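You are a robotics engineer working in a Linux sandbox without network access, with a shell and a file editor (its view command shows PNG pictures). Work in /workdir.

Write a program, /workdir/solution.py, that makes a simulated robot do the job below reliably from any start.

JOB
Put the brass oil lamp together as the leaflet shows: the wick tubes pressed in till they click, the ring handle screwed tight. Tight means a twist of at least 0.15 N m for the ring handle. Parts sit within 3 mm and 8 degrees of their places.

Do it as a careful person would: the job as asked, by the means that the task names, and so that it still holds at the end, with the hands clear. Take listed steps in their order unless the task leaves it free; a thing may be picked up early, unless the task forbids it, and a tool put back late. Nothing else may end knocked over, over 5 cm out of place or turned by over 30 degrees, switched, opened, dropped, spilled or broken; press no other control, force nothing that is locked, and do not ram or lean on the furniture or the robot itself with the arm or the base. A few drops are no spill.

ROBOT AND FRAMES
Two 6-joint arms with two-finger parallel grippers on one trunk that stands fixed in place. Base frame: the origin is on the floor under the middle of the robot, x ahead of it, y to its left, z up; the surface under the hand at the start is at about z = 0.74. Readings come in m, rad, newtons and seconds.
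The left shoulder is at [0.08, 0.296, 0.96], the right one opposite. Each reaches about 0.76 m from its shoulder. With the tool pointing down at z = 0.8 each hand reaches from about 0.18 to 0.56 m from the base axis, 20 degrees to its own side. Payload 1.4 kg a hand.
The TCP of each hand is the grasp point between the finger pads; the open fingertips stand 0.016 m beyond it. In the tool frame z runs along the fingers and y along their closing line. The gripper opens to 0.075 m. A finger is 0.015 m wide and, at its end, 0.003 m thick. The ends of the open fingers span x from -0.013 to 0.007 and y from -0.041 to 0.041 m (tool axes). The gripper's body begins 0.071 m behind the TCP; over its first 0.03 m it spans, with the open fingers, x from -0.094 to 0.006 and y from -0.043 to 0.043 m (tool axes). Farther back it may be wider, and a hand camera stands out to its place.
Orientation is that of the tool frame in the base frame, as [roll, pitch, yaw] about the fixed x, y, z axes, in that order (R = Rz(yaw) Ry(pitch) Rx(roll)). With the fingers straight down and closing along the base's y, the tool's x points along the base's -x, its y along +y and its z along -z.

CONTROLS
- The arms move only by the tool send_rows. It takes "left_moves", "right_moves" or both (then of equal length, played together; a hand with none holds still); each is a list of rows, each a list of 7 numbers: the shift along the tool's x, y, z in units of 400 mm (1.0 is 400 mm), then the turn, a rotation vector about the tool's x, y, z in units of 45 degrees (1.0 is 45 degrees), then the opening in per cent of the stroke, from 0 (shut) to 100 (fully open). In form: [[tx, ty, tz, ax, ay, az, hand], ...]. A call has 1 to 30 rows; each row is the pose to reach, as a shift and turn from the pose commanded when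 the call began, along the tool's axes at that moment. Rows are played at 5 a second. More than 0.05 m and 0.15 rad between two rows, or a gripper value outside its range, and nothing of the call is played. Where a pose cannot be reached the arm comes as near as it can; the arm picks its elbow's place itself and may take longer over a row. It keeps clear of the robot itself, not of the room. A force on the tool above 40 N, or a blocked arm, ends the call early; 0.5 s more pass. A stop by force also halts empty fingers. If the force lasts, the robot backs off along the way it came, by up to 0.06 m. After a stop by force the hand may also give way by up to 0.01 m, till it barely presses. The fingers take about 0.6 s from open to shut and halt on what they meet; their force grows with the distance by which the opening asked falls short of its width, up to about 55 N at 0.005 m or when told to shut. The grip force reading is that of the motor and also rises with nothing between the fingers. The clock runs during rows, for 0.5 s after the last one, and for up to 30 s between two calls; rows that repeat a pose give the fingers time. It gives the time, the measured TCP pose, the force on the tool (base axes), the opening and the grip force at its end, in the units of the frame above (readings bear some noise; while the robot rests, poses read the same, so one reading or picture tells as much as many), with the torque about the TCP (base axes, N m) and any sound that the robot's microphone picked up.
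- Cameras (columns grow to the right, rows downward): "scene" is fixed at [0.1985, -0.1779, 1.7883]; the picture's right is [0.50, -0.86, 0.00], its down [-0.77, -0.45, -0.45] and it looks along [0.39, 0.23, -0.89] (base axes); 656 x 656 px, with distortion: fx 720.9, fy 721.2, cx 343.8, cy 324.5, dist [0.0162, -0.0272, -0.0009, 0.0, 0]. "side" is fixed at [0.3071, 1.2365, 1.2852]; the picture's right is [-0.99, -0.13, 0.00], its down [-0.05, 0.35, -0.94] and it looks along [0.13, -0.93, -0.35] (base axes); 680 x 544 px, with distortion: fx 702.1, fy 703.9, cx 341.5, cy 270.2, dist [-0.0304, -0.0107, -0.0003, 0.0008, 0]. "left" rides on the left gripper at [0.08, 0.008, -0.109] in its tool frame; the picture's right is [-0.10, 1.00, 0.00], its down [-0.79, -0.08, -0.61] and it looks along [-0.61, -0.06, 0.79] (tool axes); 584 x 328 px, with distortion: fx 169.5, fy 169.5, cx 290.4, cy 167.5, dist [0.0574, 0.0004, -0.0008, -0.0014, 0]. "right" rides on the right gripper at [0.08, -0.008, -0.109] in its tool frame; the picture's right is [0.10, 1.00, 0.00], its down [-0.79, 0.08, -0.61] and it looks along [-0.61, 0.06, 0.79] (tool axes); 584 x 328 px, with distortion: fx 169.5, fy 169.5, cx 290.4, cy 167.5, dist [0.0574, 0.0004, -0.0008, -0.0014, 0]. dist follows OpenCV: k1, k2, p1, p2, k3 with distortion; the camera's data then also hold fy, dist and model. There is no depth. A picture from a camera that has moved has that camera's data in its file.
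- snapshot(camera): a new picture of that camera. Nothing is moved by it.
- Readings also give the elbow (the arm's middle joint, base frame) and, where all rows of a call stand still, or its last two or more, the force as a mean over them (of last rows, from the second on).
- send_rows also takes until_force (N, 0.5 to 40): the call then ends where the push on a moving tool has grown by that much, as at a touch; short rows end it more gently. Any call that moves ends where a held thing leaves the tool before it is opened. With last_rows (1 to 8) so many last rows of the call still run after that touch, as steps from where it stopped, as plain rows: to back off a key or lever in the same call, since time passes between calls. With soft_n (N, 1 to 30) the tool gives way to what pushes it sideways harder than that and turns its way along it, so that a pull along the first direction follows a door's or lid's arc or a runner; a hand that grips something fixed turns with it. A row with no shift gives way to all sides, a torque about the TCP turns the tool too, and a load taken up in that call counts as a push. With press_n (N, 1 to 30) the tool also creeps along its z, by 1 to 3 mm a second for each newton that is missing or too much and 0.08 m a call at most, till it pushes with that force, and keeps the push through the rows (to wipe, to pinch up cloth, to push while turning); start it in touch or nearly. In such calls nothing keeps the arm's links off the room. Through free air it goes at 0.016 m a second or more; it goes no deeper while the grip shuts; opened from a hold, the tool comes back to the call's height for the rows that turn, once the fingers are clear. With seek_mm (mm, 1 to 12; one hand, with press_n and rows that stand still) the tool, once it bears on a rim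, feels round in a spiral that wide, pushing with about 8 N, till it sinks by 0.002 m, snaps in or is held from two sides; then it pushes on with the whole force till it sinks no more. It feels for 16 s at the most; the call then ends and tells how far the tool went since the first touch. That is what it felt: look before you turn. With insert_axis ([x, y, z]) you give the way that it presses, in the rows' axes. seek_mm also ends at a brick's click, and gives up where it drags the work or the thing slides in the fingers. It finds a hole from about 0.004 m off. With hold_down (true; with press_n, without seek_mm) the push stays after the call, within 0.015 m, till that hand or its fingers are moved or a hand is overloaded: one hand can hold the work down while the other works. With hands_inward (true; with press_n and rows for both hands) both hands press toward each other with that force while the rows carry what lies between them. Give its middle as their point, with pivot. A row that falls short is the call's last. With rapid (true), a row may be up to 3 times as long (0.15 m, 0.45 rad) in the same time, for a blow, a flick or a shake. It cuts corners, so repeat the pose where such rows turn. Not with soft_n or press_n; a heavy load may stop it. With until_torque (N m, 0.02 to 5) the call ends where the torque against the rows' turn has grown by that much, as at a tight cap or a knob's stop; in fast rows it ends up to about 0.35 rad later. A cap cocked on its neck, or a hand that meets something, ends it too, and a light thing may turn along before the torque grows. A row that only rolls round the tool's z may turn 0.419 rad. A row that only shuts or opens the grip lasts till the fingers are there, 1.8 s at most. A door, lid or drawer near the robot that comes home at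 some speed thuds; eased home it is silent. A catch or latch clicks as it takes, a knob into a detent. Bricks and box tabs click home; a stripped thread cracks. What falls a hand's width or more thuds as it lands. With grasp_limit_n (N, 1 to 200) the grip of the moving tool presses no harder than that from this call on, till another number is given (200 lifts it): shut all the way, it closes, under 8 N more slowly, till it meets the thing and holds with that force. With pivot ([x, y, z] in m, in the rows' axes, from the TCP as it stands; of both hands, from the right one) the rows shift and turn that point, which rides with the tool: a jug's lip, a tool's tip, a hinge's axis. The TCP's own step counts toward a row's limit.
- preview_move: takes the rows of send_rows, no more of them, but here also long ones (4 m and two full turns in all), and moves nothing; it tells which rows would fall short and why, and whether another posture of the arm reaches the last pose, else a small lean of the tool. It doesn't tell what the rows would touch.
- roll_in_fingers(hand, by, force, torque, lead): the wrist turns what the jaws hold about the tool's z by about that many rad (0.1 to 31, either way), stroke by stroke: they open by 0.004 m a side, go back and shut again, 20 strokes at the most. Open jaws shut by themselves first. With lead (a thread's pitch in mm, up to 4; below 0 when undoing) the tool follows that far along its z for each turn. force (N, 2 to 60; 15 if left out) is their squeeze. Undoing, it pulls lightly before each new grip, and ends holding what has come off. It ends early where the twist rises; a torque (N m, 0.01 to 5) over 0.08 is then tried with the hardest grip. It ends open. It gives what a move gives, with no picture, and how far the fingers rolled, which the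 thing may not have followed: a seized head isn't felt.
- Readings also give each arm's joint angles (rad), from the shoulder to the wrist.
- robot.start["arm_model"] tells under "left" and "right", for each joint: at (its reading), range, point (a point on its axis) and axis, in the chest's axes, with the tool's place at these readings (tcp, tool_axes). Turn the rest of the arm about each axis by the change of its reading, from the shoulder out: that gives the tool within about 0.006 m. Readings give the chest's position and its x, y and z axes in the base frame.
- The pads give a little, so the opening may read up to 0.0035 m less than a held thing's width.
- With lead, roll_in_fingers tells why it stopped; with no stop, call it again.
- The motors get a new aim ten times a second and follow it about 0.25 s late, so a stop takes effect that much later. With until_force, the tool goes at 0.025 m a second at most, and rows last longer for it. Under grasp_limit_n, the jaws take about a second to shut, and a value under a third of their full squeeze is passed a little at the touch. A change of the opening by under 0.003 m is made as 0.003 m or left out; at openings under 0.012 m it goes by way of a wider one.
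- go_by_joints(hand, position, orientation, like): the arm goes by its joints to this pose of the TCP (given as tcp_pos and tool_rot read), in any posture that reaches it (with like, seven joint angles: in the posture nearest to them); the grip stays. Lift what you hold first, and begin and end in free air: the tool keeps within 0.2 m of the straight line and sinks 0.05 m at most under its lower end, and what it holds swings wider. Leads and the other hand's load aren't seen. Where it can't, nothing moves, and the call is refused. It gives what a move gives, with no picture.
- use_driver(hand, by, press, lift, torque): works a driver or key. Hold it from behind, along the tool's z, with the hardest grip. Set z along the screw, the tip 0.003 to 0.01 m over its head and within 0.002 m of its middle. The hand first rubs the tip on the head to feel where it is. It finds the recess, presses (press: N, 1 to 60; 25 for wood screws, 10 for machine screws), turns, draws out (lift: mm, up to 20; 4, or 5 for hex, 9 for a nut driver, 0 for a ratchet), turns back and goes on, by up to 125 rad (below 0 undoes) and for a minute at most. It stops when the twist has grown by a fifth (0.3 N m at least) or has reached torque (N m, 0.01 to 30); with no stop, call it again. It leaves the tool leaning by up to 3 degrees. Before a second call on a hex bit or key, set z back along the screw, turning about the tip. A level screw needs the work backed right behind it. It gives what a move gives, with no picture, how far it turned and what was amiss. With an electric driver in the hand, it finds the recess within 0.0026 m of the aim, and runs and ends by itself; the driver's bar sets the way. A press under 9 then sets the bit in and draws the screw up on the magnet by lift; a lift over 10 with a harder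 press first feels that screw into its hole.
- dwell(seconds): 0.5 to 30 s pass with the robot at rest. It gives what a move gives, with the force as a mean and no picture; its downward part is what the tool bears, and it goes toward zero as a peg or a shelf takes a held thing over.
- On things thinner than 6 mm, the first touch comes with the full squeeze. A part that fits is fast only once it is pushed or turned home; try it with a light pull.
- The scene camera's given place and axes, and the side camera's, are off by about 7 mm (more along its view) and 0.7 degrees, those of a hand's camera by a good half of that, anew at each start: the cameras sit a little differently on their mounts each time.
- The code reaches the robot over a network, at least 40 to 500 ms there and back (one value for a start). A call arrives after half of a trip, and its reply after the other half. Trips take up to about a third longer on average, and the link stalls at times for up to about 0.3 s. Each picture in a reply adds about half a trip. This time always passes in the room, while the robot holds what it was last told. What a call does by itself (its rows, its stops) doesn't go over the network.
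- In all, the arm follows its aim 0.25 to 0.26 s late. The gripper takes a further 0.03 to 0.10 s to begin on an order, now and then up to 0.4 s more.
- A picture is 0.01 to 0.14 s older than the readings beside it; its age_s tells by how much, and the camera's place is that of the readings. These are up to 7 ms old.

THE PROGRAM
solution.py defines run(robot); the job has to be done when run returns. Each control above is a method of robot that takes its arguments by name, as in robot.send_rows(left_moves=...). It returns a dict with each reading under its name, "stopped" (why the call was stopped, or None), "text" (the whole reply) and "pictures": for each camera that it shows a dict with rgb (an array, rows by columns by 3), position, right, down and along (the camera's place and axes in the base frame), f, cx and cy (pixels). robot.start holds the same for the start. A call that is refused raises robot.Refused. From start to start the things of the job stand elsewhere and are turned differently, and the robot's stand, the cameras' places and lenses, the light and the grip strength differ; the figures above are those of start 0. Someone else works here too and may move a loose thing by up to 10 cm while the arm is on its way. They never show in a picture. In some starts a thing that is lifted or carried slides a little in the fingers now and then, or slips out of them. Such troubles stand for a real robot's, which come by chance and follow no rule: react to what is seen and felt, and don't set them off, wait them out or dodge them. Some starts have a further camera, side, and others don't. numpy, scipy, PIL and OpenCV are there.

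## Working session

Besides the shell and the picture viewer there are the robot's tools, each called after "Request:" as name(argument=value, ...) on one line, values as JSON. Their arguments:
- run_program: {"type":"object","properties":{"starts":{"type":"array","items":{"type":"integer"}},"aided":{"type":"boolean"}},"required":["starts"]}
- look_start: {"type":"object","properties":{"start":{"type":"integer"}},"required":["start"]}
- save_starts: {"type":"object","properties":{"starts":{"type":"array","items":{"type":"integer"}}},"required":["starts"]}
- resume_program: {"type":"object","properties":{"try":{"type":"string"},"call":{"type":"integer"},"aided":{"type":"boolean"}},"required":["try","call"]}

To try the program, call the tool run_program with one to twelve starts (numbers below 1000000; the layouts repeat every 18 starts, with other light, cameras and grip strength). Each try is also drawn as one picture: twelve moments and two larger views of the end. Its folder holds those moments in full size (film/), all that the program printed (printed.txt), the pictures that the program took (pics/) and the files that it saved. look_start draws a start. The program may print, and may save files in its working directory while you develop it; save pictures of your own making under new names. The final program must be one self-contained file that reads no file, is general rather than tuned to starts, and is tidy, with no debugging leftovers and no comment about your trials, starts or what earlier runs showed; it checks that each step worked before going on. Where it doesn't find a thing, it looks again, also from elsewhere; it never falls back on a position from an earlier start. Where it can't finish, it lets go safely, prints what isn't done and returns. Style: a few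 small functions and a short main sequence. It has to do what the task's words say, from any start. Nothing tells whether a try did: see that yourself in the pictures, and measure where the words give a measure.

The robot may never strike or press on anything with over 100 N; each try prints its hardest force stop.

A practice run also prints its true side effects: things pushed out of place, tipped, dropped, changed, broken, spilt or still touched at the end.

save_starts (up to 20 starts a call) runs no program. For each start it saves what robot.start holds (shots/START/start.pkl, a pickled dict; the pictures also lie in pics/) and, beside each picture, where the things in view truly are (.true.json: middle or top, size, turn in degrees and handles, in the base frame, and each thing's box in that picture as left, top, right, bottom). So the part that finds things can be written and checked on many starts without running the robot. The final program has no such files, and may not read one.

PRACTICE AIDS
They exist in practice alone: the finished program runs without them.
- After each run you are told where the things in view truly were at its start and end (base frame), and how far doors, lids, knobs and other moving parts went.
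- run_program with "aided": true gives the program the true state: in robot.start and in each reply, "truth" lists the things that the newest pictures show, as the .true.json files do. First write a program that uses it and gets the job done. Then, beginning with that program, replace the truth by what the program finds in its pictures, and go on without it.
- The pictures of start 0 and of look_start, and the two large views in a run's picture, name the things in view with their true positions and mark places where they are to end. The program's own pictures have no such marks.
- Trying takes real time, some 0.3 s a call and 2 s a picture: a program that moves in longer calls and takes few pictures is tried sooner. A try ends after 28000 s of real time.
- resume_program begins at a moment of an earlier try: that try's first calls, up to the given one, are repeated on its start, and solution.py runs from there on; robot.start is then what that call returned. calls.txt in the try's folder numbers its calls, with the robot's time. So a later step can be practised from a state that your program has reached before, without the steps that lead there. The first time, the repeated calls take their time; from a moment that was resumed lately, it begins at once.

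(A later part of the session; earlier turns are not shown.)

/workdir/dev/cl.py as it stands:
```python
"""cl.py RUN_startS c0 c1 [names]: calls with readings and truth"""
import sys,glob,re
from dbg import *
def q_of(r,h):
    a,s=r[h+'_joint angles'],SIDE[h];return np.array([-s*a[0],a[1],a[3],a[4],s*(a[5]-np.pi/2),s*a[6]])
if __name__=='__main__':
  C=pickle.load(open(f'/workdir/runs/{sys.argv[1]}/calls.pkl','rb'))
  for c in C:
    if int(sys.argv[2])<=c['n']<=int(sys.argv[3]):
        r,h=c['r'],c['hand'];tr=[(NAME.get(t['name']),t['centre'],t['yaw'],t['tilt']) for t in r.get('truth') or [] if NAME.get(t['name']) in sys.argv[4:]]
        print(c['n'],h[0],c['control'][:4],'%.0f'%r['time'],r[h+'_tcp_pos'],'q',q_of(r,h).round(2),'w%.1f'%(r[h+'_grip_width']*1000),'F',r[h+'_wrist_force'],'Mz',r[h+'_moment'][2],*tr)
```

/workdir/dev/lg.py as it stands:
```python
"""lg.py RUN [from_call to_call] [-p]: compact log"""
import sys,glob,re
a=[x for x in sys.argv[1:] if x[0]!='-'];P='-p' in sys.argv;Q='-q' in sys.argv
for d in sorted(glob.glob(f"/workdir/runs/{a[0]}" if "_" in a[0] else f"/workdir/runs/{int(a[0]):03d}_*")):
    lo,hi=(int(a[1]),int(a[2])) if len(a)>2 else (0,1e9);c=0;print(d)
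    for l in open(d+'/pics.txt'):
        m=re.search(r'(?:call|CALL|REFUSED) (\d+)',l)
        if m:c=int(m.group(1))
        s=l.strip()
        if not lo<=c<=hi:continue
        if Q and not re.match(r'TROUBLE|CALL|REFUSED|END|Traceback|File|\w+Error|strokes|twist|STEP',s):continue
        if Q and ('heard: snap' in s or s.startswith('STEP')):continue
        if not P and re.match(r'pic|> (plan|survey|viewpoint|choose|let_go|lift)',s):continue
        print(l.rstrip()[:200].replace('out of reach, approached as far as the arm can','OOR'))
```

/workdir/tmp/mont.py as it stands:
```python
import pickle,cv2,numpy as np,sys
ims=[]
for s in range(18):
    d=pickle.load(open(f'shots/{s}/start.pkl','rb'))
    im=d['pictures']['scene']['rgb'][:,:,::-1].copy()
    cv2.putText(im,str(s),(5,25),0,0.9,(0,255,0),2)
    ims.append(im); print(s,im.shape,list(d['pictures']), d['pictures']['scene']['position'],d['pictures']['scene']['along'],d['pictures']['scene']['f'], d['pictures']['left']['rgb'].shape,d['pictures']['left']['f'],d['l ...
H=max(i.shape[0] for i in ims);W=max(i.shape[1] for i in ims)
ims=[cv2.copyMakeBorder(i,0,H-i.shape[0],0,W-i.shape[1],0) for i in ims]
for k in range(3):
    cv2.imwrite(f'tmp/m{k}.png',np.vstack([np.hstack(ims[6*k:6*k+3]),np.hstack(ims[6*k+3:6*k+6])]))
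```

Request:
run_program(starts=[0,3,10,11,12,13,14,15], aided=true)

```text
start 0: the program ran to its end; ended at 950 s after 467 calls; force stops 0; side effects: none; picture: runs/034_start0/film.png
truly, at the start (base frame, m): lamp foot middle [0.352, 0.259, 0.837], turned -109.0 degrees; lamp stem middle [0.57, 0.231, 0.775], turned 56.0 degrees; oil font middle [0.558, 0.369, 0.768], turned 93.0 degrees; font cover middle [0.554, 0.088, 0.753], turned 105.0 degrees; wick tube middle [0.654, -0.034, 0.749], turned 53.0 degrees; wick tube middle [0.491, 0.151, 0.749], turned -164.0 degrees; wick tube middle [0.455, -0.15, 0.749], turned -99.0 degrees; ring handle middle [0.603, -0.353, 0.756], turned -51.0 degrees
truly, at the end (base frame, m): lamp foot middle [0.328, -0.003, 0.837], turned -160.0 degrees; lamp stem middle [0.328, -0.004, 0.81], turned 26.0 degrees; oil font middle [0.334, -0.018, 0.873], turned 20.0 degrees; font cover middle [0.328, -0.004, 0.913], turned 101.0 degrees; wick tube middle [0.27, 0.007, 0.899], turned 110.0 degrees; wick tube middle [0.367, 0.043, 0.899], turned 69.0 degrees; wick tube middle [0.35, -0.06, 0.899], turned -76.0 degrees; ring handle middle [0.328, -0.003, 0.959], turned 46.0 degrees
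the cover is not where it should be
The lamp is put together.

start 3: the program ran to its end; ended at 1062 s after 437 calls; force stops 0; side effects: none; picture: runs/034_start3/film.png
truly, at the start (base frame, m): lamp foot middle [0.479, 0.104, 0.837], turned -94.0 degrees; lamp stem middle [0.628, 0.003, 0.775], turned 159.0 degrees; oil font middle [0.441, 0.309, 0.768], turned 53.0 degrees; font cover middle [0.415, -0.035, 0.753], turned -94.0 degrees; wick tube middle [0.522, -0.267, 0.749], turned 18.0 degrees; wick tube middle [0.619, 0.11, 0.749], turned -40.0 degrees; wick tube middle [0.339, -0.062, 0.749], turned 176.0 degrees; ring handle middle [0.563, -0.093, 0.766], turned -106.0 degrees; parts board middle [0.556, -0.121, 0.753], turned -88.0 degrees
truly, at the end (base frame, m): lamp foot middle [0.327, 0.081, 0.837], turned -96.0 degrees; lamp stem middle [0.327, 0.081, 0.81], turned -116.0 degrees; oil font middle [0.332, 0.067, 0.873], turned 19.0 degrees; font cover middle [0.327, 0.081, 0.913], turned -116.0 degrees; wick tube middle [0.346, 0.025, 0.899], turned -178.0 degrees; wick tube middle [0.366, 0.127, 0.899], turned 122.0 degrees; wick tube middle [0.268, 0.093, 0.899], turned 64.0 degrees; ring handle middle [0.327, 0.081, 0.959], turned 49.0 degrees
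the fingers did not get the font
the font slipped out of the hand
The lamp is put together.

start 10: the program ran to its end; ended at 868 s after 441 calls; force stops 0; side effects: none; picture: runs/034_start10/film.png
truly, at the start (base frame, m): lamp foot middle [0.581, -0.109, 0.837], turned -153.0 degrees; lamp stem middle [0.737, 0.023, 0.775], turned 166.0 degrees; oil font middle [0.494, 0.156, 0.768], turned 163.0 degrees; font cover middle [0.483, -0.373, 0.753], turned 79.0 degrees; wick tube middle [0.364, -0.077, 0.749], turned -28.0 degrees; wick tube middle [0.5, -0.007, 0.749], turned 65.0 degrees; wick tube middle [0.327, -0.185, 0.749], turned -23.0 degrees; ring handle middle [0.481, -0.233, 0.748], turned -17.0 degrees; parts board middle [0.35, -0.301, 0.753], turned -135.0 degrees
truly, at the end (base frame, m): lamp foot middle [0.346, 0.038, 0.837], turned -108.0 degrees; lamp stem middle [0.346, 0.038, 0.81], turned 104.0 degrees; oil font middle [0.353, 0.051, 0.873], turned 153.0 degrees; font cover middle [0.346, 0.038, 0.913], turned 139.0 degrees; wick tube middle [0.373, 0.092, 0.899], turned -177.0 degrees; wick tube middle [0.379, -0.012, 0.899], turned 12.0 degrees; wick tube middle [0.286, 0.035, 0.899], turned -82.0 degrees; ring handle middle [0.346, 0.038, 0.959], turned 167.0 degrees; parts board middle [0.35, -0.301, 0.753], turned -135.0 degrees
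the stem is not where it was seen
the fingers did not get the tube 1
The lamp is put together.

start 11: the program ran to its end; ended at 831 s after 388 calls; force stops 0; side effects: none; picture: runs/034_start11/film.png
truly, at the start (base frame, m): lamp foot middle [0.399, 0.208, 0.837], turned 95.0 degrees; lamp stem middle [0.574, 0.236, 0.775], turned 34.0 degrees; oil font middle [0.502, 0.36, 0.768], turned -154.0 degrees; font cover middle [0.39, -0.008, 0.753], turned 41.0 degrees; wick tube middle [0.391, -0.107, 0.749], turned 74.0 degrees; wick tube middle [0.588, 0.0, 0.749], turned -145.0 degrees; wick tube middle [0.706, -0.251, 0.749], turned -175.0 degrees; ring handle middle [0.57, -0.088, 0.759], turned -143.0 degrees
truly, at the end (base frame, m): lamp foot middle [0.321, 0.108, 0.837], turned 80.0 degrees; lamp stem middle [0.322, 0.108, 0.81], turned 2.0 degrees; oil font middle [0.322, 0.123, 0.873], turned 173.0 degrees; font cover middle [0.321, 0.108, 0.913], turned 27.0 degrees; wick tube middle [0.369, 0.073, 0.899], turned 69.0 degrees; wick tube middle [0.266, 0.084, 0.899], turned -49.0 degrees; wick tube middle [0.328, 0.168, 0.899], turned 176.0 degrees; ring handle middle [0.321, 0.108, 0.959], turned 93.0 degrees
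The lamp is put together.

start 12: the program ran to its end; ended at 902 s after 503 calls; force stops 0; side effects: none; picture: runs/034_start12/film.png
truly, at the start (base frame, m): lamp foot middle [0.604, 0.036, 0.837], turned -159.0 degrees; lamp stem middle [0.502, 0.168, 0.775], turned -15.0 degrees; oil font middle [0.356, 0.244, 0.768], turned 11.0 degrees; font cover middle [0.615, 0.163, 0.753], turned -177.0 degrees; wick tube middle [0.367, 0.064, 0.749], turned 120.0 degrees; wick tube middle [0.439, 0.031, 0.749], turned -66.0 degrees; wick tube middle [0.473, -0.261, 0.749], turned -37.0 degrees; ring handle middle [0.472, -0.127, 0.758], turned -101.0 degrees; parts board middle [0.531, -0.136, 0.753], turned -88.0 degrees
truly, at the end (base frame, m): lamp foot middle [0.326, -0.077, 0.837], turned 134.0 degrees; lamp stem middle [0.325, -0.076, 0.81], turned 168.0 degrees; oil font middle [0.312, -0.071, 0.873], turned -112.0 degrees; font cover middle [0.325, -0.077, 0.913], turned 148.0 degrees; wick tube middle [0.334, -0.136, 0.899], turned 180.0 degrees; wick tube middle [0.373, -0.04, 0.899], turned 143.0 degrees; wick tube middle [0.27, -0.054, 0.899], turned -101.0 degrees; ring handle middle [0.326, -0.077, 0.959], turned 24.0 degrees
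the tube 3 is not where it should be
The lamp is put together.

start 13: the program ran to its end; ended at 1112 s after 505 calls; force stops 0; side effects: none; picture: runs/034_start13/film.png
truly, at the start (base frame, m): lamp foot middle [0.482, 0.004, 0.837], turned 96.0 degrees; lamp stem middle [0.563, 0.179, 0.775], turned -162.0 degrees; oil font middle [0.43, 0.323, 0.768], turned -148.0 degrees; font cover middle [0.453, 0.15, 0.753], turned -64.0 degrees; wick tube middle [0.6, -0.125, 0.749], turned -155.0 degrees; wick tube middle [0.326, 0.041, 0.749], turned -169.0 degrees; wick tube middle [0.312, -0.046, 0.749], turned -48.0 degrees; ring handle middle [0.413, -0.307, 0.748], turned 102.0 degrees; parts board middle [0.46, -0.165, 0.753], turned -90.0 degrees; leaflet middle [0.759, 0.151, 0.873], turned -106.0 degrees
truly, at the end (base frame, m): lamp foot middle [0.324, 0.086, 0.837], turned 102.0 degrees; lamp stem middle [0.324, 0.086, 0.81], turned 159.0 degrees; oil font middle [0.318, 0.099, 0.873], turned -153.0 degrees; font cover middle [0.324, 0.086, 0.913], turned -144.0 degrees; wick tube middle [0.385, 0.083, 0.899], turned -74.0 degrees; wick tube middle [0.297, 0.139, 0.899], turned 87.0 degrees; wick tube middle [0.292, 0.036, 0.899], turned -52.0 degrees; ring handle middle [0.324, 0.086, 0.959], turned 160.0 degrees; parts board middle [0.46, -0.165, 0.753], turned -90.0 degrees
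the cover slipped out of the hand
the ring slipped out of the hand
The lamp is put together.

start 14: the program ran to its end; ended at 914 s after 451 calls; force stops 0; side effects: none; picture: runs/034_start14/film.png
truly, at the start (base frame, m): lamp foot middle [0.607, -0.133, 0.837], turned -85.0 degrees; lamp stem middle [0.468, -0.215, 0.775], turned 47.0 degrees; oil font middle [0.496, 0.108, 0.768], turned -155.0 degrees; font cover middle [0.438, -0.083, 0.753], turned 146.0 degrees; wick tube middle [0.552, -0.298, 0.749], turned 118.0 degrees; wick tube middle [0.334, -0.204, 0.749], turned 158.0 degrees; wick tube middle [0.436, -0.168, 0.749], turned -138.0 degrees; ring handle middle [0.308, -0.375, 0.762], turned -106.0 degrees; parts board middle [0.302, -0.323, 0.753], turned -137.0 degrees
truly, at the end (base frame, m): lamp foot middle [0.337, 0.019, 0.837], turned -21.0 degrees; lamp stem middle [0.337, 0.019, 0.81], turned 100.0 degrees; oil font middle [0.335, 0.034, 0.873], turned -174.0 degrees; font cover middle [0.337, 0.019, 0.913], turned 168.0 degrees; wick tube middle [0.33, 0.078, 0.899], turned 169.0 degrees; wick tube middle [0.392, -0.006, 0.899], turned -128.0 degrees; wick tube middle [0.288, -0.017, 0.899], turned -62.0 degrees; ring handle middle [0.337, 0.019, 0.959], turned 50.0 degrees; parts board middle [0.302, -0.323, 0.753], turned -137.0 degrees
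the tube 2 is not where it should be
the hand came down on something
The lamp is put together.

start 15: the program ran to its end; ended at 823 s after 412 calls; force stops 0; side effects: none; picture: runs/034_start15/film.png
truly, at the start (base frame, m): lamp foot middle [0.492, 0.116, 0.837], turned 15.0 degrees; lamp stem middle [0.546, -0.012, 0.775], turned 19.0 degrees; oil font middle [0.451, 0.417, 0.768], turned 57.0 degrees; font cover middle [0.508, 0.254, 0.753], turned 96.0 degrees; wick tube middle [0.394, 0.154, 0.749], turned -91.0 degrees; wick tube middle [0.335, 0.112, 0.749], turned 120.0 degrees; wick tube middle [0.607, -0.133, 0.749], turned 147.0 degrees; ring handle middle [0.342, -0.204, 0.748], turned -171.0 degrees; parts board middle [0.406, -0.109, 0.753], turned -107.0 degrees; leaflet middle [0.733, 0.204, 0.873], turned -86.0 degrees
truly, at the end (base frame, m): lamp foot middle [0.287, -0.03, 0.837], turned -12.0 degrees; lamp stem middle [0.286, -0.031, 0.81], turned -131.0 degrees; oil font middle [0.273, -0.036, 0.873], turned -69.0 degrees; font cover middle [0.286, -0.031, 0.913], turned 27.0 degrees; wick tube middle [0.334, -0.068, 0.899], turned -82.0 degrees; wick tube middle [0.296, 0.028, 0.899], turned 61.0 degrees; wick tube middle [0.231, -0.053, 0.899], turned -67.0 degrees; ring handle middle [0.287, -0.03, 0.959], turned 144.0 degrees; parts board middle [0.406, -0.109, 0.753], turned -107.0 degrees
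no clear way for the right arm
The lamp is put together.
```

```bash
cd /workdir/dev && python lg.py 34 -q | cut -c1-190; grep -h "sits " ../runs/034_*/pics.txt | grep -v ">" | tr -s ' \n' ' '
```

```text
/workdir/runs/034_start0
   TROUBLE the cover is not where it should be call 308
   CALL 444 send_rows left stopped in row 3 (left hand): the torque grew by the amount asked; the commanded pose is now the measured one
   twist [0.05, 0.12, 0.21, 0.17, 0.27, 0.32, 0.26, 0.27, 0.34, 0.28, 0.32, 0.35, 0.44, 0.39, 0.35, 0.47, 0.56]
   strokes [-0.0001  0.0001  0.1854]
END call 467 t 950 cpu 78
/workdir/runs/034_start10
   TROUBLE the stem is not where it was seen call 49
   TROUBLE the fingers did not get the tube 1 call 138
   CALL 403 send_rows left stopped in row 14 (left hand): the torque grew by the amount asked; the commanded pose is now the measured one
   twist [0.06, 0.18, 0.1, 0.18, 0.06, 0.19, 0.17, 0.14, 0.14, 0.11, 0.14, 0.17, 0.17, 0.19, 0.16, 0.17, 0.27, 0.29, 0.27, 0.27, 0.28, 0.31, 0.35, 0.29, 0.29, 0.46, 0.39, 0.39, 0.33, 0.45, 0
   strokes [-0.      0.0001  0.1839]
END call 441 t 868 cpu 72
/workdir/runs/034_start11
   CALL 336 send_rows left stopped in row 30 (left hand): the torque grew by the amount asked; the commanded pose is now the measured one
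   twist [0.07, 0.02, 0.1, 0.1, 0.1, 0.1, 0.14, 0.08, 0.11, 0.14, 0.09, 0.1, 0.2, 0.09, 0.13, 0.1, 0.13, 0.11, 0.22, 0.14, 0.17, 0.17, 0.09, 0.15, 0.16, 0.15, 0.13, 0.27, 0.22, 0.22, 0.29, 0
   CALL 376 send_rows left stopped in row 2 (left hand): the torque grew by the amount asked; the commanded pose is now the measured one
   twist [0.09, 0.2, 0.21, 0.44, 0.45, 0.5]
   strokes [0.0003 0.     0.1862]
END call 388 t 830 cpu 62
/workdir/runs/034_start12
  TROUBLE the tube 3 is not where it should be call 295
   CALL 483 send_rows right stopped in row 30 (right hand): the torque grew by the amount asked; the commanded pose is now the measured one
   twist [0.09, 0.12, 0.27, 0.23, 0.27, 0.35, 0.25, 0.3, 0.32, 0.38, 0.37, 0.4, 0.43, 0.56]
   strokes [ 0.0001 -0.0002  0.1854]
END call 503 t 902 cpu 92
/workdir/runs/034_start13
 TROUBLE the cover slipped out of the hand call 291
     TROUBLE the ring slipped out of the hand call 375
   CALL 467 send_rows left stopped in row 15 (left hand): the torque grew by the amount asked; the commanded pose is now the measured one
   twist [0.04, 0.12, 0.1, 0.12, 0.12, 0.12, 0.12, 0.19, 0.15, 0.16, 0.15, 0.19, 0.15, 0.11, 0.19, 0.17, 0.19, 0.22, 0.19, 0.24, 0.22, 0.29, 0.24, 0.25, 0.3, 0.27, 0.32, 0.37, 0.36, 0.39, 0.
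   strokes [-0.      0.0001  0.1835]
END call 505 t 1112 cpu 82
/workdir/runs/034_start14
   TROUBLE the tube 2 is not where it should be call 198
   TROUBLE the hand came down on something call 213
  CALL 378 send_rows right None right hand OOR: row 10 (row 10: the arm would meet the other arm; short by 0.009 m and 0.035 rad)
   CALL 432 send_rows left stopped in row 3 (left hand): the torque grew by the amount asked; the commanded pose is now the measured one
   twist [0.07, 0.12, 0.15, 0.23, 0.29, 0.28, 0.34, 0.35, 0.4, 0.36, 0.45, 0.44, 0.52]
   strokes [-0.0001  0.      0.1859]
END call 451 t 914 cpu 75
/workdir/runs/034_start15
 TROUBLE no clear way for the right arm call 334
   CALL 391 send_rows right stopped in row 3 (right hand): the torque grew by the amount asked; the commanded pose is now the measured one
   twist [0.07, 0.15, 0.1, 0.25, 0.28, 0.26, 0.29, 0.31, 0.36, 0.33, 0.38, 0.37, 0.36, 0.47, 0.43]
   strokes [-0.0001 -0.0001  0.1858]
END call 412 t 823 cpu 73
/workdir/runs/034_start3
   TROUBLE the fingers did not get the font call 92
    TROUBLE the font slipped out of the hand call 106
   CALL 411 send_rows left stopped in row 3 (left hand): the torque grew by the amount asked; the commanded pose is now the measured one
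   twist [0.1, 0.11, 0.13, 0.22, 0.23, 0.19, 0.15, 0.16, 0.21, 0.3, 0.25, 0.33, 0.29, 0.34, 0.37, 0.38, 0.34, 0.39, 0.51, 0.42]
   strokes [ 0.     -0.      0.1853]
END call 437 t 1062 cpu 72
 sits 0.13636363636363635 sits 0.02917966937937389 sits 0.1 sits 0.0966289037617006 sits 0.0 sits 0.03611470731863545 sits 0.0 sits 0.0 sits 0.004961886536124038 
```

View /workdir/runs/034_start13/film.png

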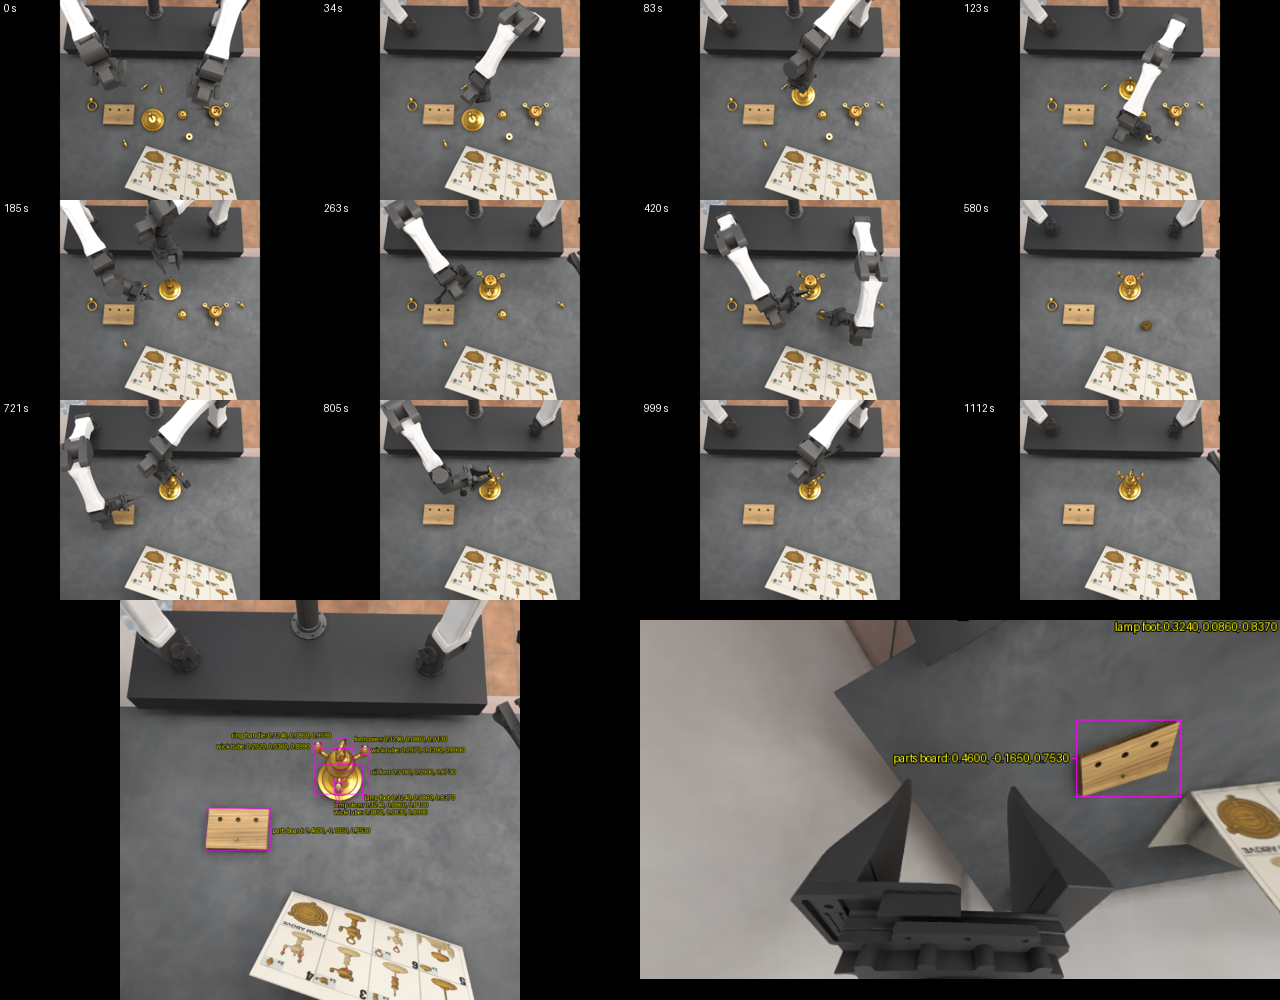

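```bash
cd /workdir/dev && f(){ python lg.py 034_start$1 $2 $3 -p | grep -v "viewpoint\|^ *= \[" | cut -c1-150 | tail -$4; }; f 0 300 308 9; python cl.py 034_start0 300 308 cover | cut -c1-200; f 10 44 49 6; python cl.py 034_start10 44 49 stem| cut -c1-200; f 10 128 138 11; python cl.py 034_start10 131 138 tube | cut -c1-250;  f 3 82 92 10; python cl.py 034_start3 86 92 font| cut -c1-200
```

```text
   > survey left call 304 t 539
    = cover:1/0.90/0.8 cover:191/0.85/2.4 | cover(558,96,753)
   > plan cover call 304 t 539
    = left (8, 48.5, 72, 72) 0 take [0.553 0.1   0.759] z [ 0.28 -0.2  -0.94] cpu 0.7
    pic 97 left left:210/1.00/0.9 board:21/0.90/1.8 cover:109/0.00/0.0 ring:17/0.35/0.2
    pic 98 left left:210/1.00/0.8 board:21/0.90/0.7 cover:109/0.00/0.0 ring:21/0.38/0.2
    pic 99 left left:210/1.00/0.8 board:22/0.86/0.6 cover:109/0.00/0.0 ring:19/0.32/0.3
   TROUBLE the cover is not where it should be call 308
> clear_hands call 308 t 542
300 l send 531 [0.2572, -0.0107, 0.9364] q [-1.    0.33  1.6   0.99 -0.05 -0.15] w0.0 F [-0.3, 0.6, 16.3] Mz -0.01 ('cover', [0.554, 0.088, 0.753], 105.0, 0)
301 l send 533 [0.2584, -0.0115, 0.9392] q [-1.    0.33  1.59  0.99 -0.05 -0.15] w0.0 F [0.0, 0.2, 4.2] Mz -0.04 ('cover', [0.554, 0.088, 0.753], 105.0, 0)
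302 l send 534 [0.2594, -0.0109, 0.9682] q [-1.    0.33  1.47  1.11 -0.05 -0.15] w0.0 F [-1.1, 1.7, -0.8] Mz -0.01 ('cover', [0.554, 0.088, 0.753], 105.0, 0)
303 l send 539 [0.6311, 0.0924, 0.8167] q [-0.36  1.    1.13  0.3  -0.03 -0.27] w0.0 F [-3.5, 2.1, 1.3] Mz -0.02 ('cover', [0.554, 0.088, 0.753], 105.0, 0)
305 l send 542 [0.5498, 0.089, 0.8056] q [-0.4   0.97  1.09  0.69 -0.09 -0.26] w71.8 F [2.7, -0.4, -2.1] Mz -0.04 ('cover', [0.509, 0.025, 0.753], 117.0, 0)
   > inspect stem call 46 t 60
    pic 10 left left:75/0.93/1.8 ring:16/0.00/0.0
   > survey left call 49 t 73
    = stem:1/0.00/0.0 |
   TROUBLE the stem is not where it was seen call 49
> clear_hands call 49 t 73
44 r send 59 [0.3429, 0.0478, 0.922] q [0.83 0.26 1.88 0.3  0.25 0.32] w44.6 F [-0.4, 0.2, -0.1] Mz 0.01 ('stem', [0.737, 0.023, 0.775], 166.0, 0)
45 r send 60 [0.3425, 0.0467, 0.9703] q [0.82 0.22 1.74 0.5  0.25 0.32] w44.6 F [-2.0, -3.6, -2.0] Mz 0.05 ('stem', [0.737, 0.023, 0.775], 166.0, 0)
47 r send 66 [0.2428, -0.4419, 0.9996] q [-0.64  0.01  1.74  1.39  0.    0.14] w44.6 F [2.6, -1.9, 0.7] Mz 0.01 ('stem', [0.737, 0.023, 0.775], 166.0, 0)
48 l send 73 [0.6912, -0.0102, 0.8441] q [-0.31  1.27  0.98 -0.25 -0.88 -1.74] w0.0 F [-5.3, 1.2, 0.3] Mz 0.03 ('stem', [0.737, 0.023, 0.775], 166.0, 0)
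/workdir/runs/034_start10
   TROUBLE the fingers did not get the tube 1 call 138
> clear_hands call 138 t 238
131 l send 230 [0.4967, -0.0125, 0.7586] q [-0.44  1.35  0.64  1.14 -0.34  1.54] w34.3 F [-0.1, 0.6, 1.6] Mz -0.02 ('tube', [0.364, -0.077, 0.749], -28.0, 90) ('tube', [0.5, -0.007, 0.749], 65.0, 90) ('tube', [0.327, -0.185, 0.749], -23.0, 90)
133 l send 234 [0.4991, -0.0114, 0.7588] q [-0.44  1.36  0.62  1.15 -0.34  1.54] w34.0 F [4.2, -1.0, 2.3] Mz 0.01 ('tube', [0.364, -0.077, 0.749], -28.0, 90) ('tube', [0.473, 0.006, 0.749], -25.0, 90) ('tube', [0.327, -0.185, 0.749], -23.0, 90)
137 l send 236 [0.4999, -0.0117, 0.7586] q [-0.44  1.35  0.64  1.13 -0.34  1.54] w0.0 F [4.3, -1.6, 2.0] Mz -0.03 ('tube', [0.364, -0.077, 0.749], -28.0, 90) ('tube', [0.473, 0.006, 0.749], -25.0, 90) ('tube', [0.327, -0.185, 0.749], -23.0, 90)
138 l send 238 [0.4998, -0.0109, 0.759] q [-0.44  1.35  0.64  1.13 -0.34  1.54] w34.0 F [-0.9, 0.2, -0.4] Mz 0.0 ('tube', [0.364, -0.077, 0.749], -28.0, 90) ('tube', [0.473, 0.006, 0.749], -25.0, 90) ('tube', [0.327, -0.185, 0.749], -23.0, 90)
    pic 23 left left:91/0.98/0.8
   > survey left call 86 t 178
    = font:1/1.01/0.8 font:566/0.83/0.7 | font(430,323,768)
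   > plan font call 86 t 178
    = left (51, 45.5, 68, 68) 0 take [0.426 0.32  0.798] z [ 0.25  0.23 -0.94] cpu 0.3
    pic 24 left left:203/0.98/3.0 font:320/0.88/2.9 t2:65/0.85/1.9
   miss [-0.9 -0.  -1.6] [0. 0. 0. 0. 0. 0.]
    pic 25 left left:173/0.99/2.1 font:306/0.90/1.9 t2:27/0.93/3.5
   TROUBLE the fingers did not get the font call 92
> clear_hands call 92 t 192
87 l send 183 [0.4273, 0.3187, 0.8439] q [0.02 0.39 1.91 0.62 0.24 0.74] w67.9 F [-4.4, 0.2, -0.3] Mz 0.04 ('font', [0.441, 0.309, 0.768], 53.0, 0)
89 l send 187 [0.4268, 0.317, 0.792] q [0.01 0.5  1.98 0.44 0.24 0.73] w67.9 F [-0.5, -0.3, 1.5] Mz 0.02 ('font', [0.441, 0.309, 0.768], 53.0, 0)
91 l send 190 [0.4266, 0.3172, 0.7917] q [0.02 0.5  1.98 0.44 0.24 0.72] w61.2 F [-0.9, 0.0, 3.4] Mz 0.0 ('font', [0.441, 0.309, 0.768], 53.0, 0)
92 l send 192 [0.426, 0.3168, 0.7908] q [0.02 0.5  1.98 0.44 0.24 0.72] w68.3 F [0.5, -0.7, 1.2] Mz -0.02 ('font', [0.441, 0.309, 0.768], 53.0, 0)
```

```bash
cd /workdir/dev && f(){ python lg.py 034_start$1 $2 $3 -p | grep -v "viewpoint\|^ *= \[" | cut -c1-150 | tail -$4; }; f 12 280 295 18; python cl.py 034_start12 286 295 tube | cut -c1-250; f 14 190 213 26; python cl.py 034_start14 208 213 tube | cut -c1-250;  f 15 325 334 10
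```

```text
/workdir/runs/034_start12
  TROUBLE the tube 3 is not where it should be call 295
> clear_hands call 295 t 454
287 r send 452 [0.2771, -0.072, 0.9036] q [ 0.26  0.28  2.74 -1.12  1.47  0.36] w16.6 F [-1.9, -0.8, 9.4] Mz -0.07 ('tube', [0.336, -0.136, 0.9], -177.0, 1) ('tube', [0.371, -0.038, 0.9], 145.0, 1) ('tube', [0.27, -0.065, 0.909], -74.0, 10)
289 r send 454 [0.2771, -0.0745, 0.9206] q [ 0.26  0.1   2.64 -0.51  1.47  0.61] w16.6 F [-0.2, 0.2, -0.8] Mz -0.01 ('tube', [0.339, -0.136, 0.899], -176.0, 0) ('tube', [0.371, -0.037, 0.899], 147.0, 0) ('tube', [0.271, -0.067, 0.925], -74.0, 7)
  pic 59 scene board:193/0.90/2.1 foot:133/0.98/0.4 font:69/0.71/1.0 ring:125/0.76/0.7 cover:65/0.92/0.4 t2:32/0.00/0.0 t3:32/0.84/0.3
 > survey scene call 201 t 330
  = t2:1/1.01/91.6 t2:29/0.93/0.4 | leaflet(799,-319,874) foot(335,17,837) board(304,-327,749) font(334,18,874) ring(311,-380,761) cover(437,-83,752) 
  pic 60 left left:92/0.90/0.6 foot:129/0.80/1.6
  pic 61 right right:203/0.94/1.7 board:162/0.82/0.8 foot:48/0.85/0.5 ring:112/0.54/0.8 cover:78/0.88/1.3 t2:24/0.83/0.5 t3:21/0.71/0.2
> fit tube 2 call 203 t 330
 > sits tube 2 call 203 t 330
  > inspect tube 2 perhaps call 203 t 330
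   pic 62 left left:77/0.99/0.8 board:23/0.91/1.1 foot:95/0.94/2.8 font:303/0.80/3.6 stem:41/0.98/1.2 t1:21/0.90/0.4
   sits 0.0
 > sits tube 2 call 205 t 338
  > inspect tube 2 perhaps call 205 t 338
   pic 63 right right:94/0.99/1.4 foot:125/0.91/1.5 font:190/0.84/1.5 stem:21/1.00/0.8 cover:101/0.99/0.9
   sits 0.03611470731863545
 > bring tube 2 call 208 t 349
  > take tube 2 call 208 t 349
   > inspect tube 2 call 208 t 349
    pic 64 right right:94/0.74/1.5 t3:34/0.74/1.3
   > survey right call 210 t 354
    = t2:1/1.13/89.4 t2:93/0.89/0.2 | tube 2(389,-282,750)
   > plan tube 2 call 210 t 354
    = right (20, 16.5, 27, 34) 0 take [ 0.385 -0.276  0.759] z [ 0.16 -0.32 -0.93] cpu 1.4
    pic 65 right right:192/0.92/1.9 board:208/0.92/1.9 ring:237/0.73/2.6 t2:45/0.89/0.8
   miss [-1.1 -0.5 15.4] [0. 0. 0. 0. 0. 0.]
   TROUBLE the hand came down on something call 213
> clear_hands call 213 t 365
209 r send 354 [0.4304, -0.3121, 0.7972] q [ 0.25  0.46  2.29 -0.15 -0.69 -0.1 ] w0.0 F [1.6, 0.9, -1.2] Mz 0.02 ('tube', [0.552, -0.298, 0.749], 118.0, 90) ('tube', [0.388, -0.278, 0.749], -135.0, 90) ('tube', [0.285, -0.01, 0.899], -69.0, 0)
211 r send 361 [0.3831, -0.2767, 0.7997] q [ 0.16  0.48  1.98  0.66 -0.38 -0.9 ] w27.0 F [1.2, 0.0, -1.3] Mz 0.02 ('tube', [0.552, -0.298, 0.749], 118.0, 90) ('tube', [0.388, -0.278, 0.749], -135.0, 90) ('tube', [0.285, -0.01, 0.899], -69.0, 0)
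213 r send 365 [0.3864, -0.2777, 0.7699] q [ 0.16  0.56  2.    0.55 -0.37 -0.91] w27.0 F [-2.8, 0.4, 12.5] Mz -0.11 ('tube', [0.552, -0.298, 0.749], 118.0, 90) ('tube', [0.388, -0.278, 0.749], -135.0, 90) ('tube', [0.285, -0.01, 0.899], -69.0, 0)
/workdir/runs/034_start15
  > lower right ring call 326 t 581
  > let_go right ring foot call 326 t 581
   pic 109 right right:119/0.86/0.5 font:245/0.76/2.3 ring:135/0.80/0.7 cover:76/0.80/0.9 t2:66/0.95/0.7 t3:51/0.86/0.8
   pic 110 left font:250/0.84/0.8 ring:75/0.93/0.7 cover:50/0.94/0.7 t1:52/0.98/1.0 t2:26/1.00/0.6
   seated [-0.2885  0.1214 -0.0432]
 TROUBLE no clear way for the right arm call 334
> clear_hands call 334 t 593
```

```bash
cd /workdir/dev && python lg.py 034_start10 125 138 -p | grep -v "viewpoint\|^ *= \[" | cut -c1-150 | head -16; python lg.py 034_start15 333 345 -p | cut -c1-150 | head -20; python cl.py 034_start15 329 342 | cut -c1-100; ls ../runs/034_start10/o0{10,3[0-9]}*; cat mont.py
```

```text
/workdir/runs/034_start10
    pic 41 right right:97/0.97/0.9 foot:72/0.75/2.7
   > survey right call 127 t 216
    = t1:1/1.07/90.0 t1:143/0.86/0.5 | tube 1(495,-5,748)
   > plan tube 1 call 127 t 216
    = left (20, 16.5, 34, 34) 0 take [ 0.496 -0.002  0.759] z [-0.15 -0.31 -0.94] cpu 0.4
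    pic 42 left left:188/0.93/2.3 foot:245/0.75/3.3 stem:81/1.00/0.8 t1:47/0.40/0.8
   miss [-1.6 -1.5  0.3] [0. 0. 0. 0. 0. 0.]
    pic 43 left left:188/0.85/2.0 t1:61/0.59/1.4
   miss [0.3 0.3 0.8] [  3.   7. -15.   9.   2.  -4.]
    pic 44 left left:188/0.70/2.2 t1:63/0.00/0.0
    pic 45 left left:188/0.73/2.2 t1:63/0.00/0.0
    pic 46 left left:188/0.72/2.0 t1:49/0.51/3.5
   TROUBLE the fingers did not get the tube 1 call 138
> clear_hands call 138 t 238
/workdir/runs/034_start15
 TROUBLE no clear way for the right arm call 334
> clear_hands call 334 t 593
> overview call 335 t 607
  pic 111 scene board:219/1.00/0.5 foot:99/0.98/0.6 font:59/0.85/2.4 ring:37/0.70/2.0
 > survey scene call 336 t 607
  =  | leaflet(706,205,874) foot(278,-33,838) board(398,-111,749) font(278,-33,874) ring(278,-32,964) cover(277,-33,914) stem(278,-33,810) tube 1(287,
  pic 112 left left:85/0.98/1.2 board:89/0.99/1.1 foot:39/0.95/0.6
  pic 113 right right:182/1.00/0.8 board:214/0.89/1.6 foot:76/0.97/0.6
> screw ring call 338 t 607
 > fit ring call 338 t 607
  pic 114 right right:168/0.92/0.7 board:74/1.00/1.0 foot:91/1.00/1.8 font:87/0.90/1.5 ring:52/0.90/1.5 cover:20/0.85/1.2
   miss [-0.1  1.4 -0.9] [0. 0. 0. 0. 0. 0.]
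   miss [-0.8 -0.6 -1.2] [-2. -2. -0.  4. -1.  3.]
  pic 115 right right:163/0.91/0.7 board:70/0.99/0.6 foot:98/1.00/1.4 font:83/0.93/0.9 ring:35/1.00/0.6 cover:21/0.71/1.5
   miss [ 0.6  1.  -0.2] [-2. -3. -2.  3. -3.  4.]
   miss [ 0.7 -0.8  0. ] [-2. -4. -1.  5. -3.  4.]
 > wind right ring call 345 t 624
329 r go_b 584 [0.2915, -0.0365, 0.9314] q [ 0.43  0.01  2.62 -0.61  1.13  0.4 ] w21.2 F [0.2, -1.6,
330 r send 585 [0.2913, -0.0364, 0.9314] q [ 0.43  0.01  2.62 -0.61  1.13  0.4 ] w74.9 F [-0.2, -0.6
331 r send 586 [0.2906, -0.0365, 0.9632] q [ 0.43 -0.11  2.57 -0.44  1.13  0.4 ] w74.9 F [1.4, 0.2, 
334 l send 593 [0.2417, 0.4403, 0.9984] q [ 0.63  0.01  1.74  1.39 -0.   -0.14] w0.0 F [1.8, 1.6, 0.
335 r send 607 [0.2399, -0.4391, 1.0009] q [-0.63 -0.    1.75  1.4   0.    0.14] w74.9 F [-1.9, 2.3,
339 r send 614 [0.2485, -0.0345, 0.9718] q [ 0.86  0.32  1.49  1.34 -0.02 -0.86] w74.9 F [1.5, 2.0, 
341 r send 616 [0.2458, -0.0315, 0.9509] q [ 0.87  0.33  1.56  1.27 -0.01 -0.85] w74.9 F [0.5, -0.6,
342 r send 619 [0.2451, -0.0335, 0.9508] q [ 0.87  0.33  1.56  1.27 -0.01 -0.85] w74.9 F [0.6, -0.4,
../runs/034_start10/o010_left.jpg
../runs/034_start10/o030_left.jpg
../runs/034_start10/o031_left.jpg
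../runs/034_start10/o032_left.jpg
../runs/034_start10/o033_right.jpg
../runs/034_start10/o034_left.jpg
../runs/034_start10/o035_right.jpg
../runs/034_start10/o036_left.jpg
../runs/034_start10/o037_right.jpg
../runs/034_start10/o038_right.jpg
../runs/034_start10/o039_left.jpg
import sys,glob,cv2,numpy as np
# usage: mont.py run cols scale[,x0,y0,x1,y1] n n n   (overlay pictures, 2x)
run=sorted(glob.glob(f'/workdir/runs/{sys.argv[1]}*'))[0];cols=int(sys.argv[2]);a=[float(x) for x in sys.argv[3].split(',')];ims=[]
for n in sys.argv[4:]:
    im=cv2.imread(glob.glob(f'{run}/o{int(n):03d}_*')[0])
    if len(a)>1:im=im[int(a[2]*2):int(a[4]*2),int(a[1]*2):int(a[3]*2)]
    im=cv2.resize(im,None,fx=a[0]/2,fy=a[0]/2,interpolation=cv2.INTER_AREA if a[0]<2 else cv2.INTER_CUBIC);cv2.putText(im,n,(5,20),0,.7,(0,255,255),2);ims.append(im)
H=max(i.shape[0] for i in ims);W=max(i.shape[1] for i in ims);ims=[np.pad(i,((0,H-i.shape[0]),(0,W-i.shape[1]),(0,0))) for i in ims]
while len(ims)%cols:ims.append(ims[0]*0)
cv2.imwrite('/workdir/tmp/a.png',np.vstack([np.hstack(ims[i:i+cols]) for i in range(0,len(ims),cols)]))
```

```bash
cd /workdir && wc -l src/*.py && ls dev tmp | head -80
```

```text
  126 src/0_geometry.py
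  149 src/1_shapes.py
  191 src/2_vision.py
  207 src/3_filter.py
  174 src/4_finding.py
  189 src/5_arm.py
  143 src/6_plan.py
  418 src/7_job.py
 1597 total
dev:
__pycache__
calls.py
cl.py
crop.py
data.py
dbg.py
ed.py
final.py
harness.py
kin.py
lamp.py
lg.py
mk.py
mont.py
phys.py
shapes.py
solution_dev.py
tw.py
tw2.py
vis.py
wrap.py

tmp:
B38.pkl
B39.pkl
B40.pkl
B41.pkl
B42.pkl
B43.pkl
B44.pkl
B45.pkl
B46.pkl
B47.pkl
B48.pkl
B49.pkl
a.png
a38.png
a44.png
a47.png
b.png
b1.png
b2.png
b3.png
b_cover.png
b_font.png
b_ring.png
b_stem.png
b_tube.png
ba.pkl
ba0.py
ba1.py
ba2.py
c1.py
d1.py
e1.py
f0.py
f1.py
f2.py
f3.py
k0.py
k1.py
k2.py
ke.py
ke2.py
l1.py
lay.py
m0.png
m1.png
m2.png
mont.py
o.txt
o1.py
o1.txt
o2.txt
p1.py
p2.py
p3.py
p4.py
p5.py
```

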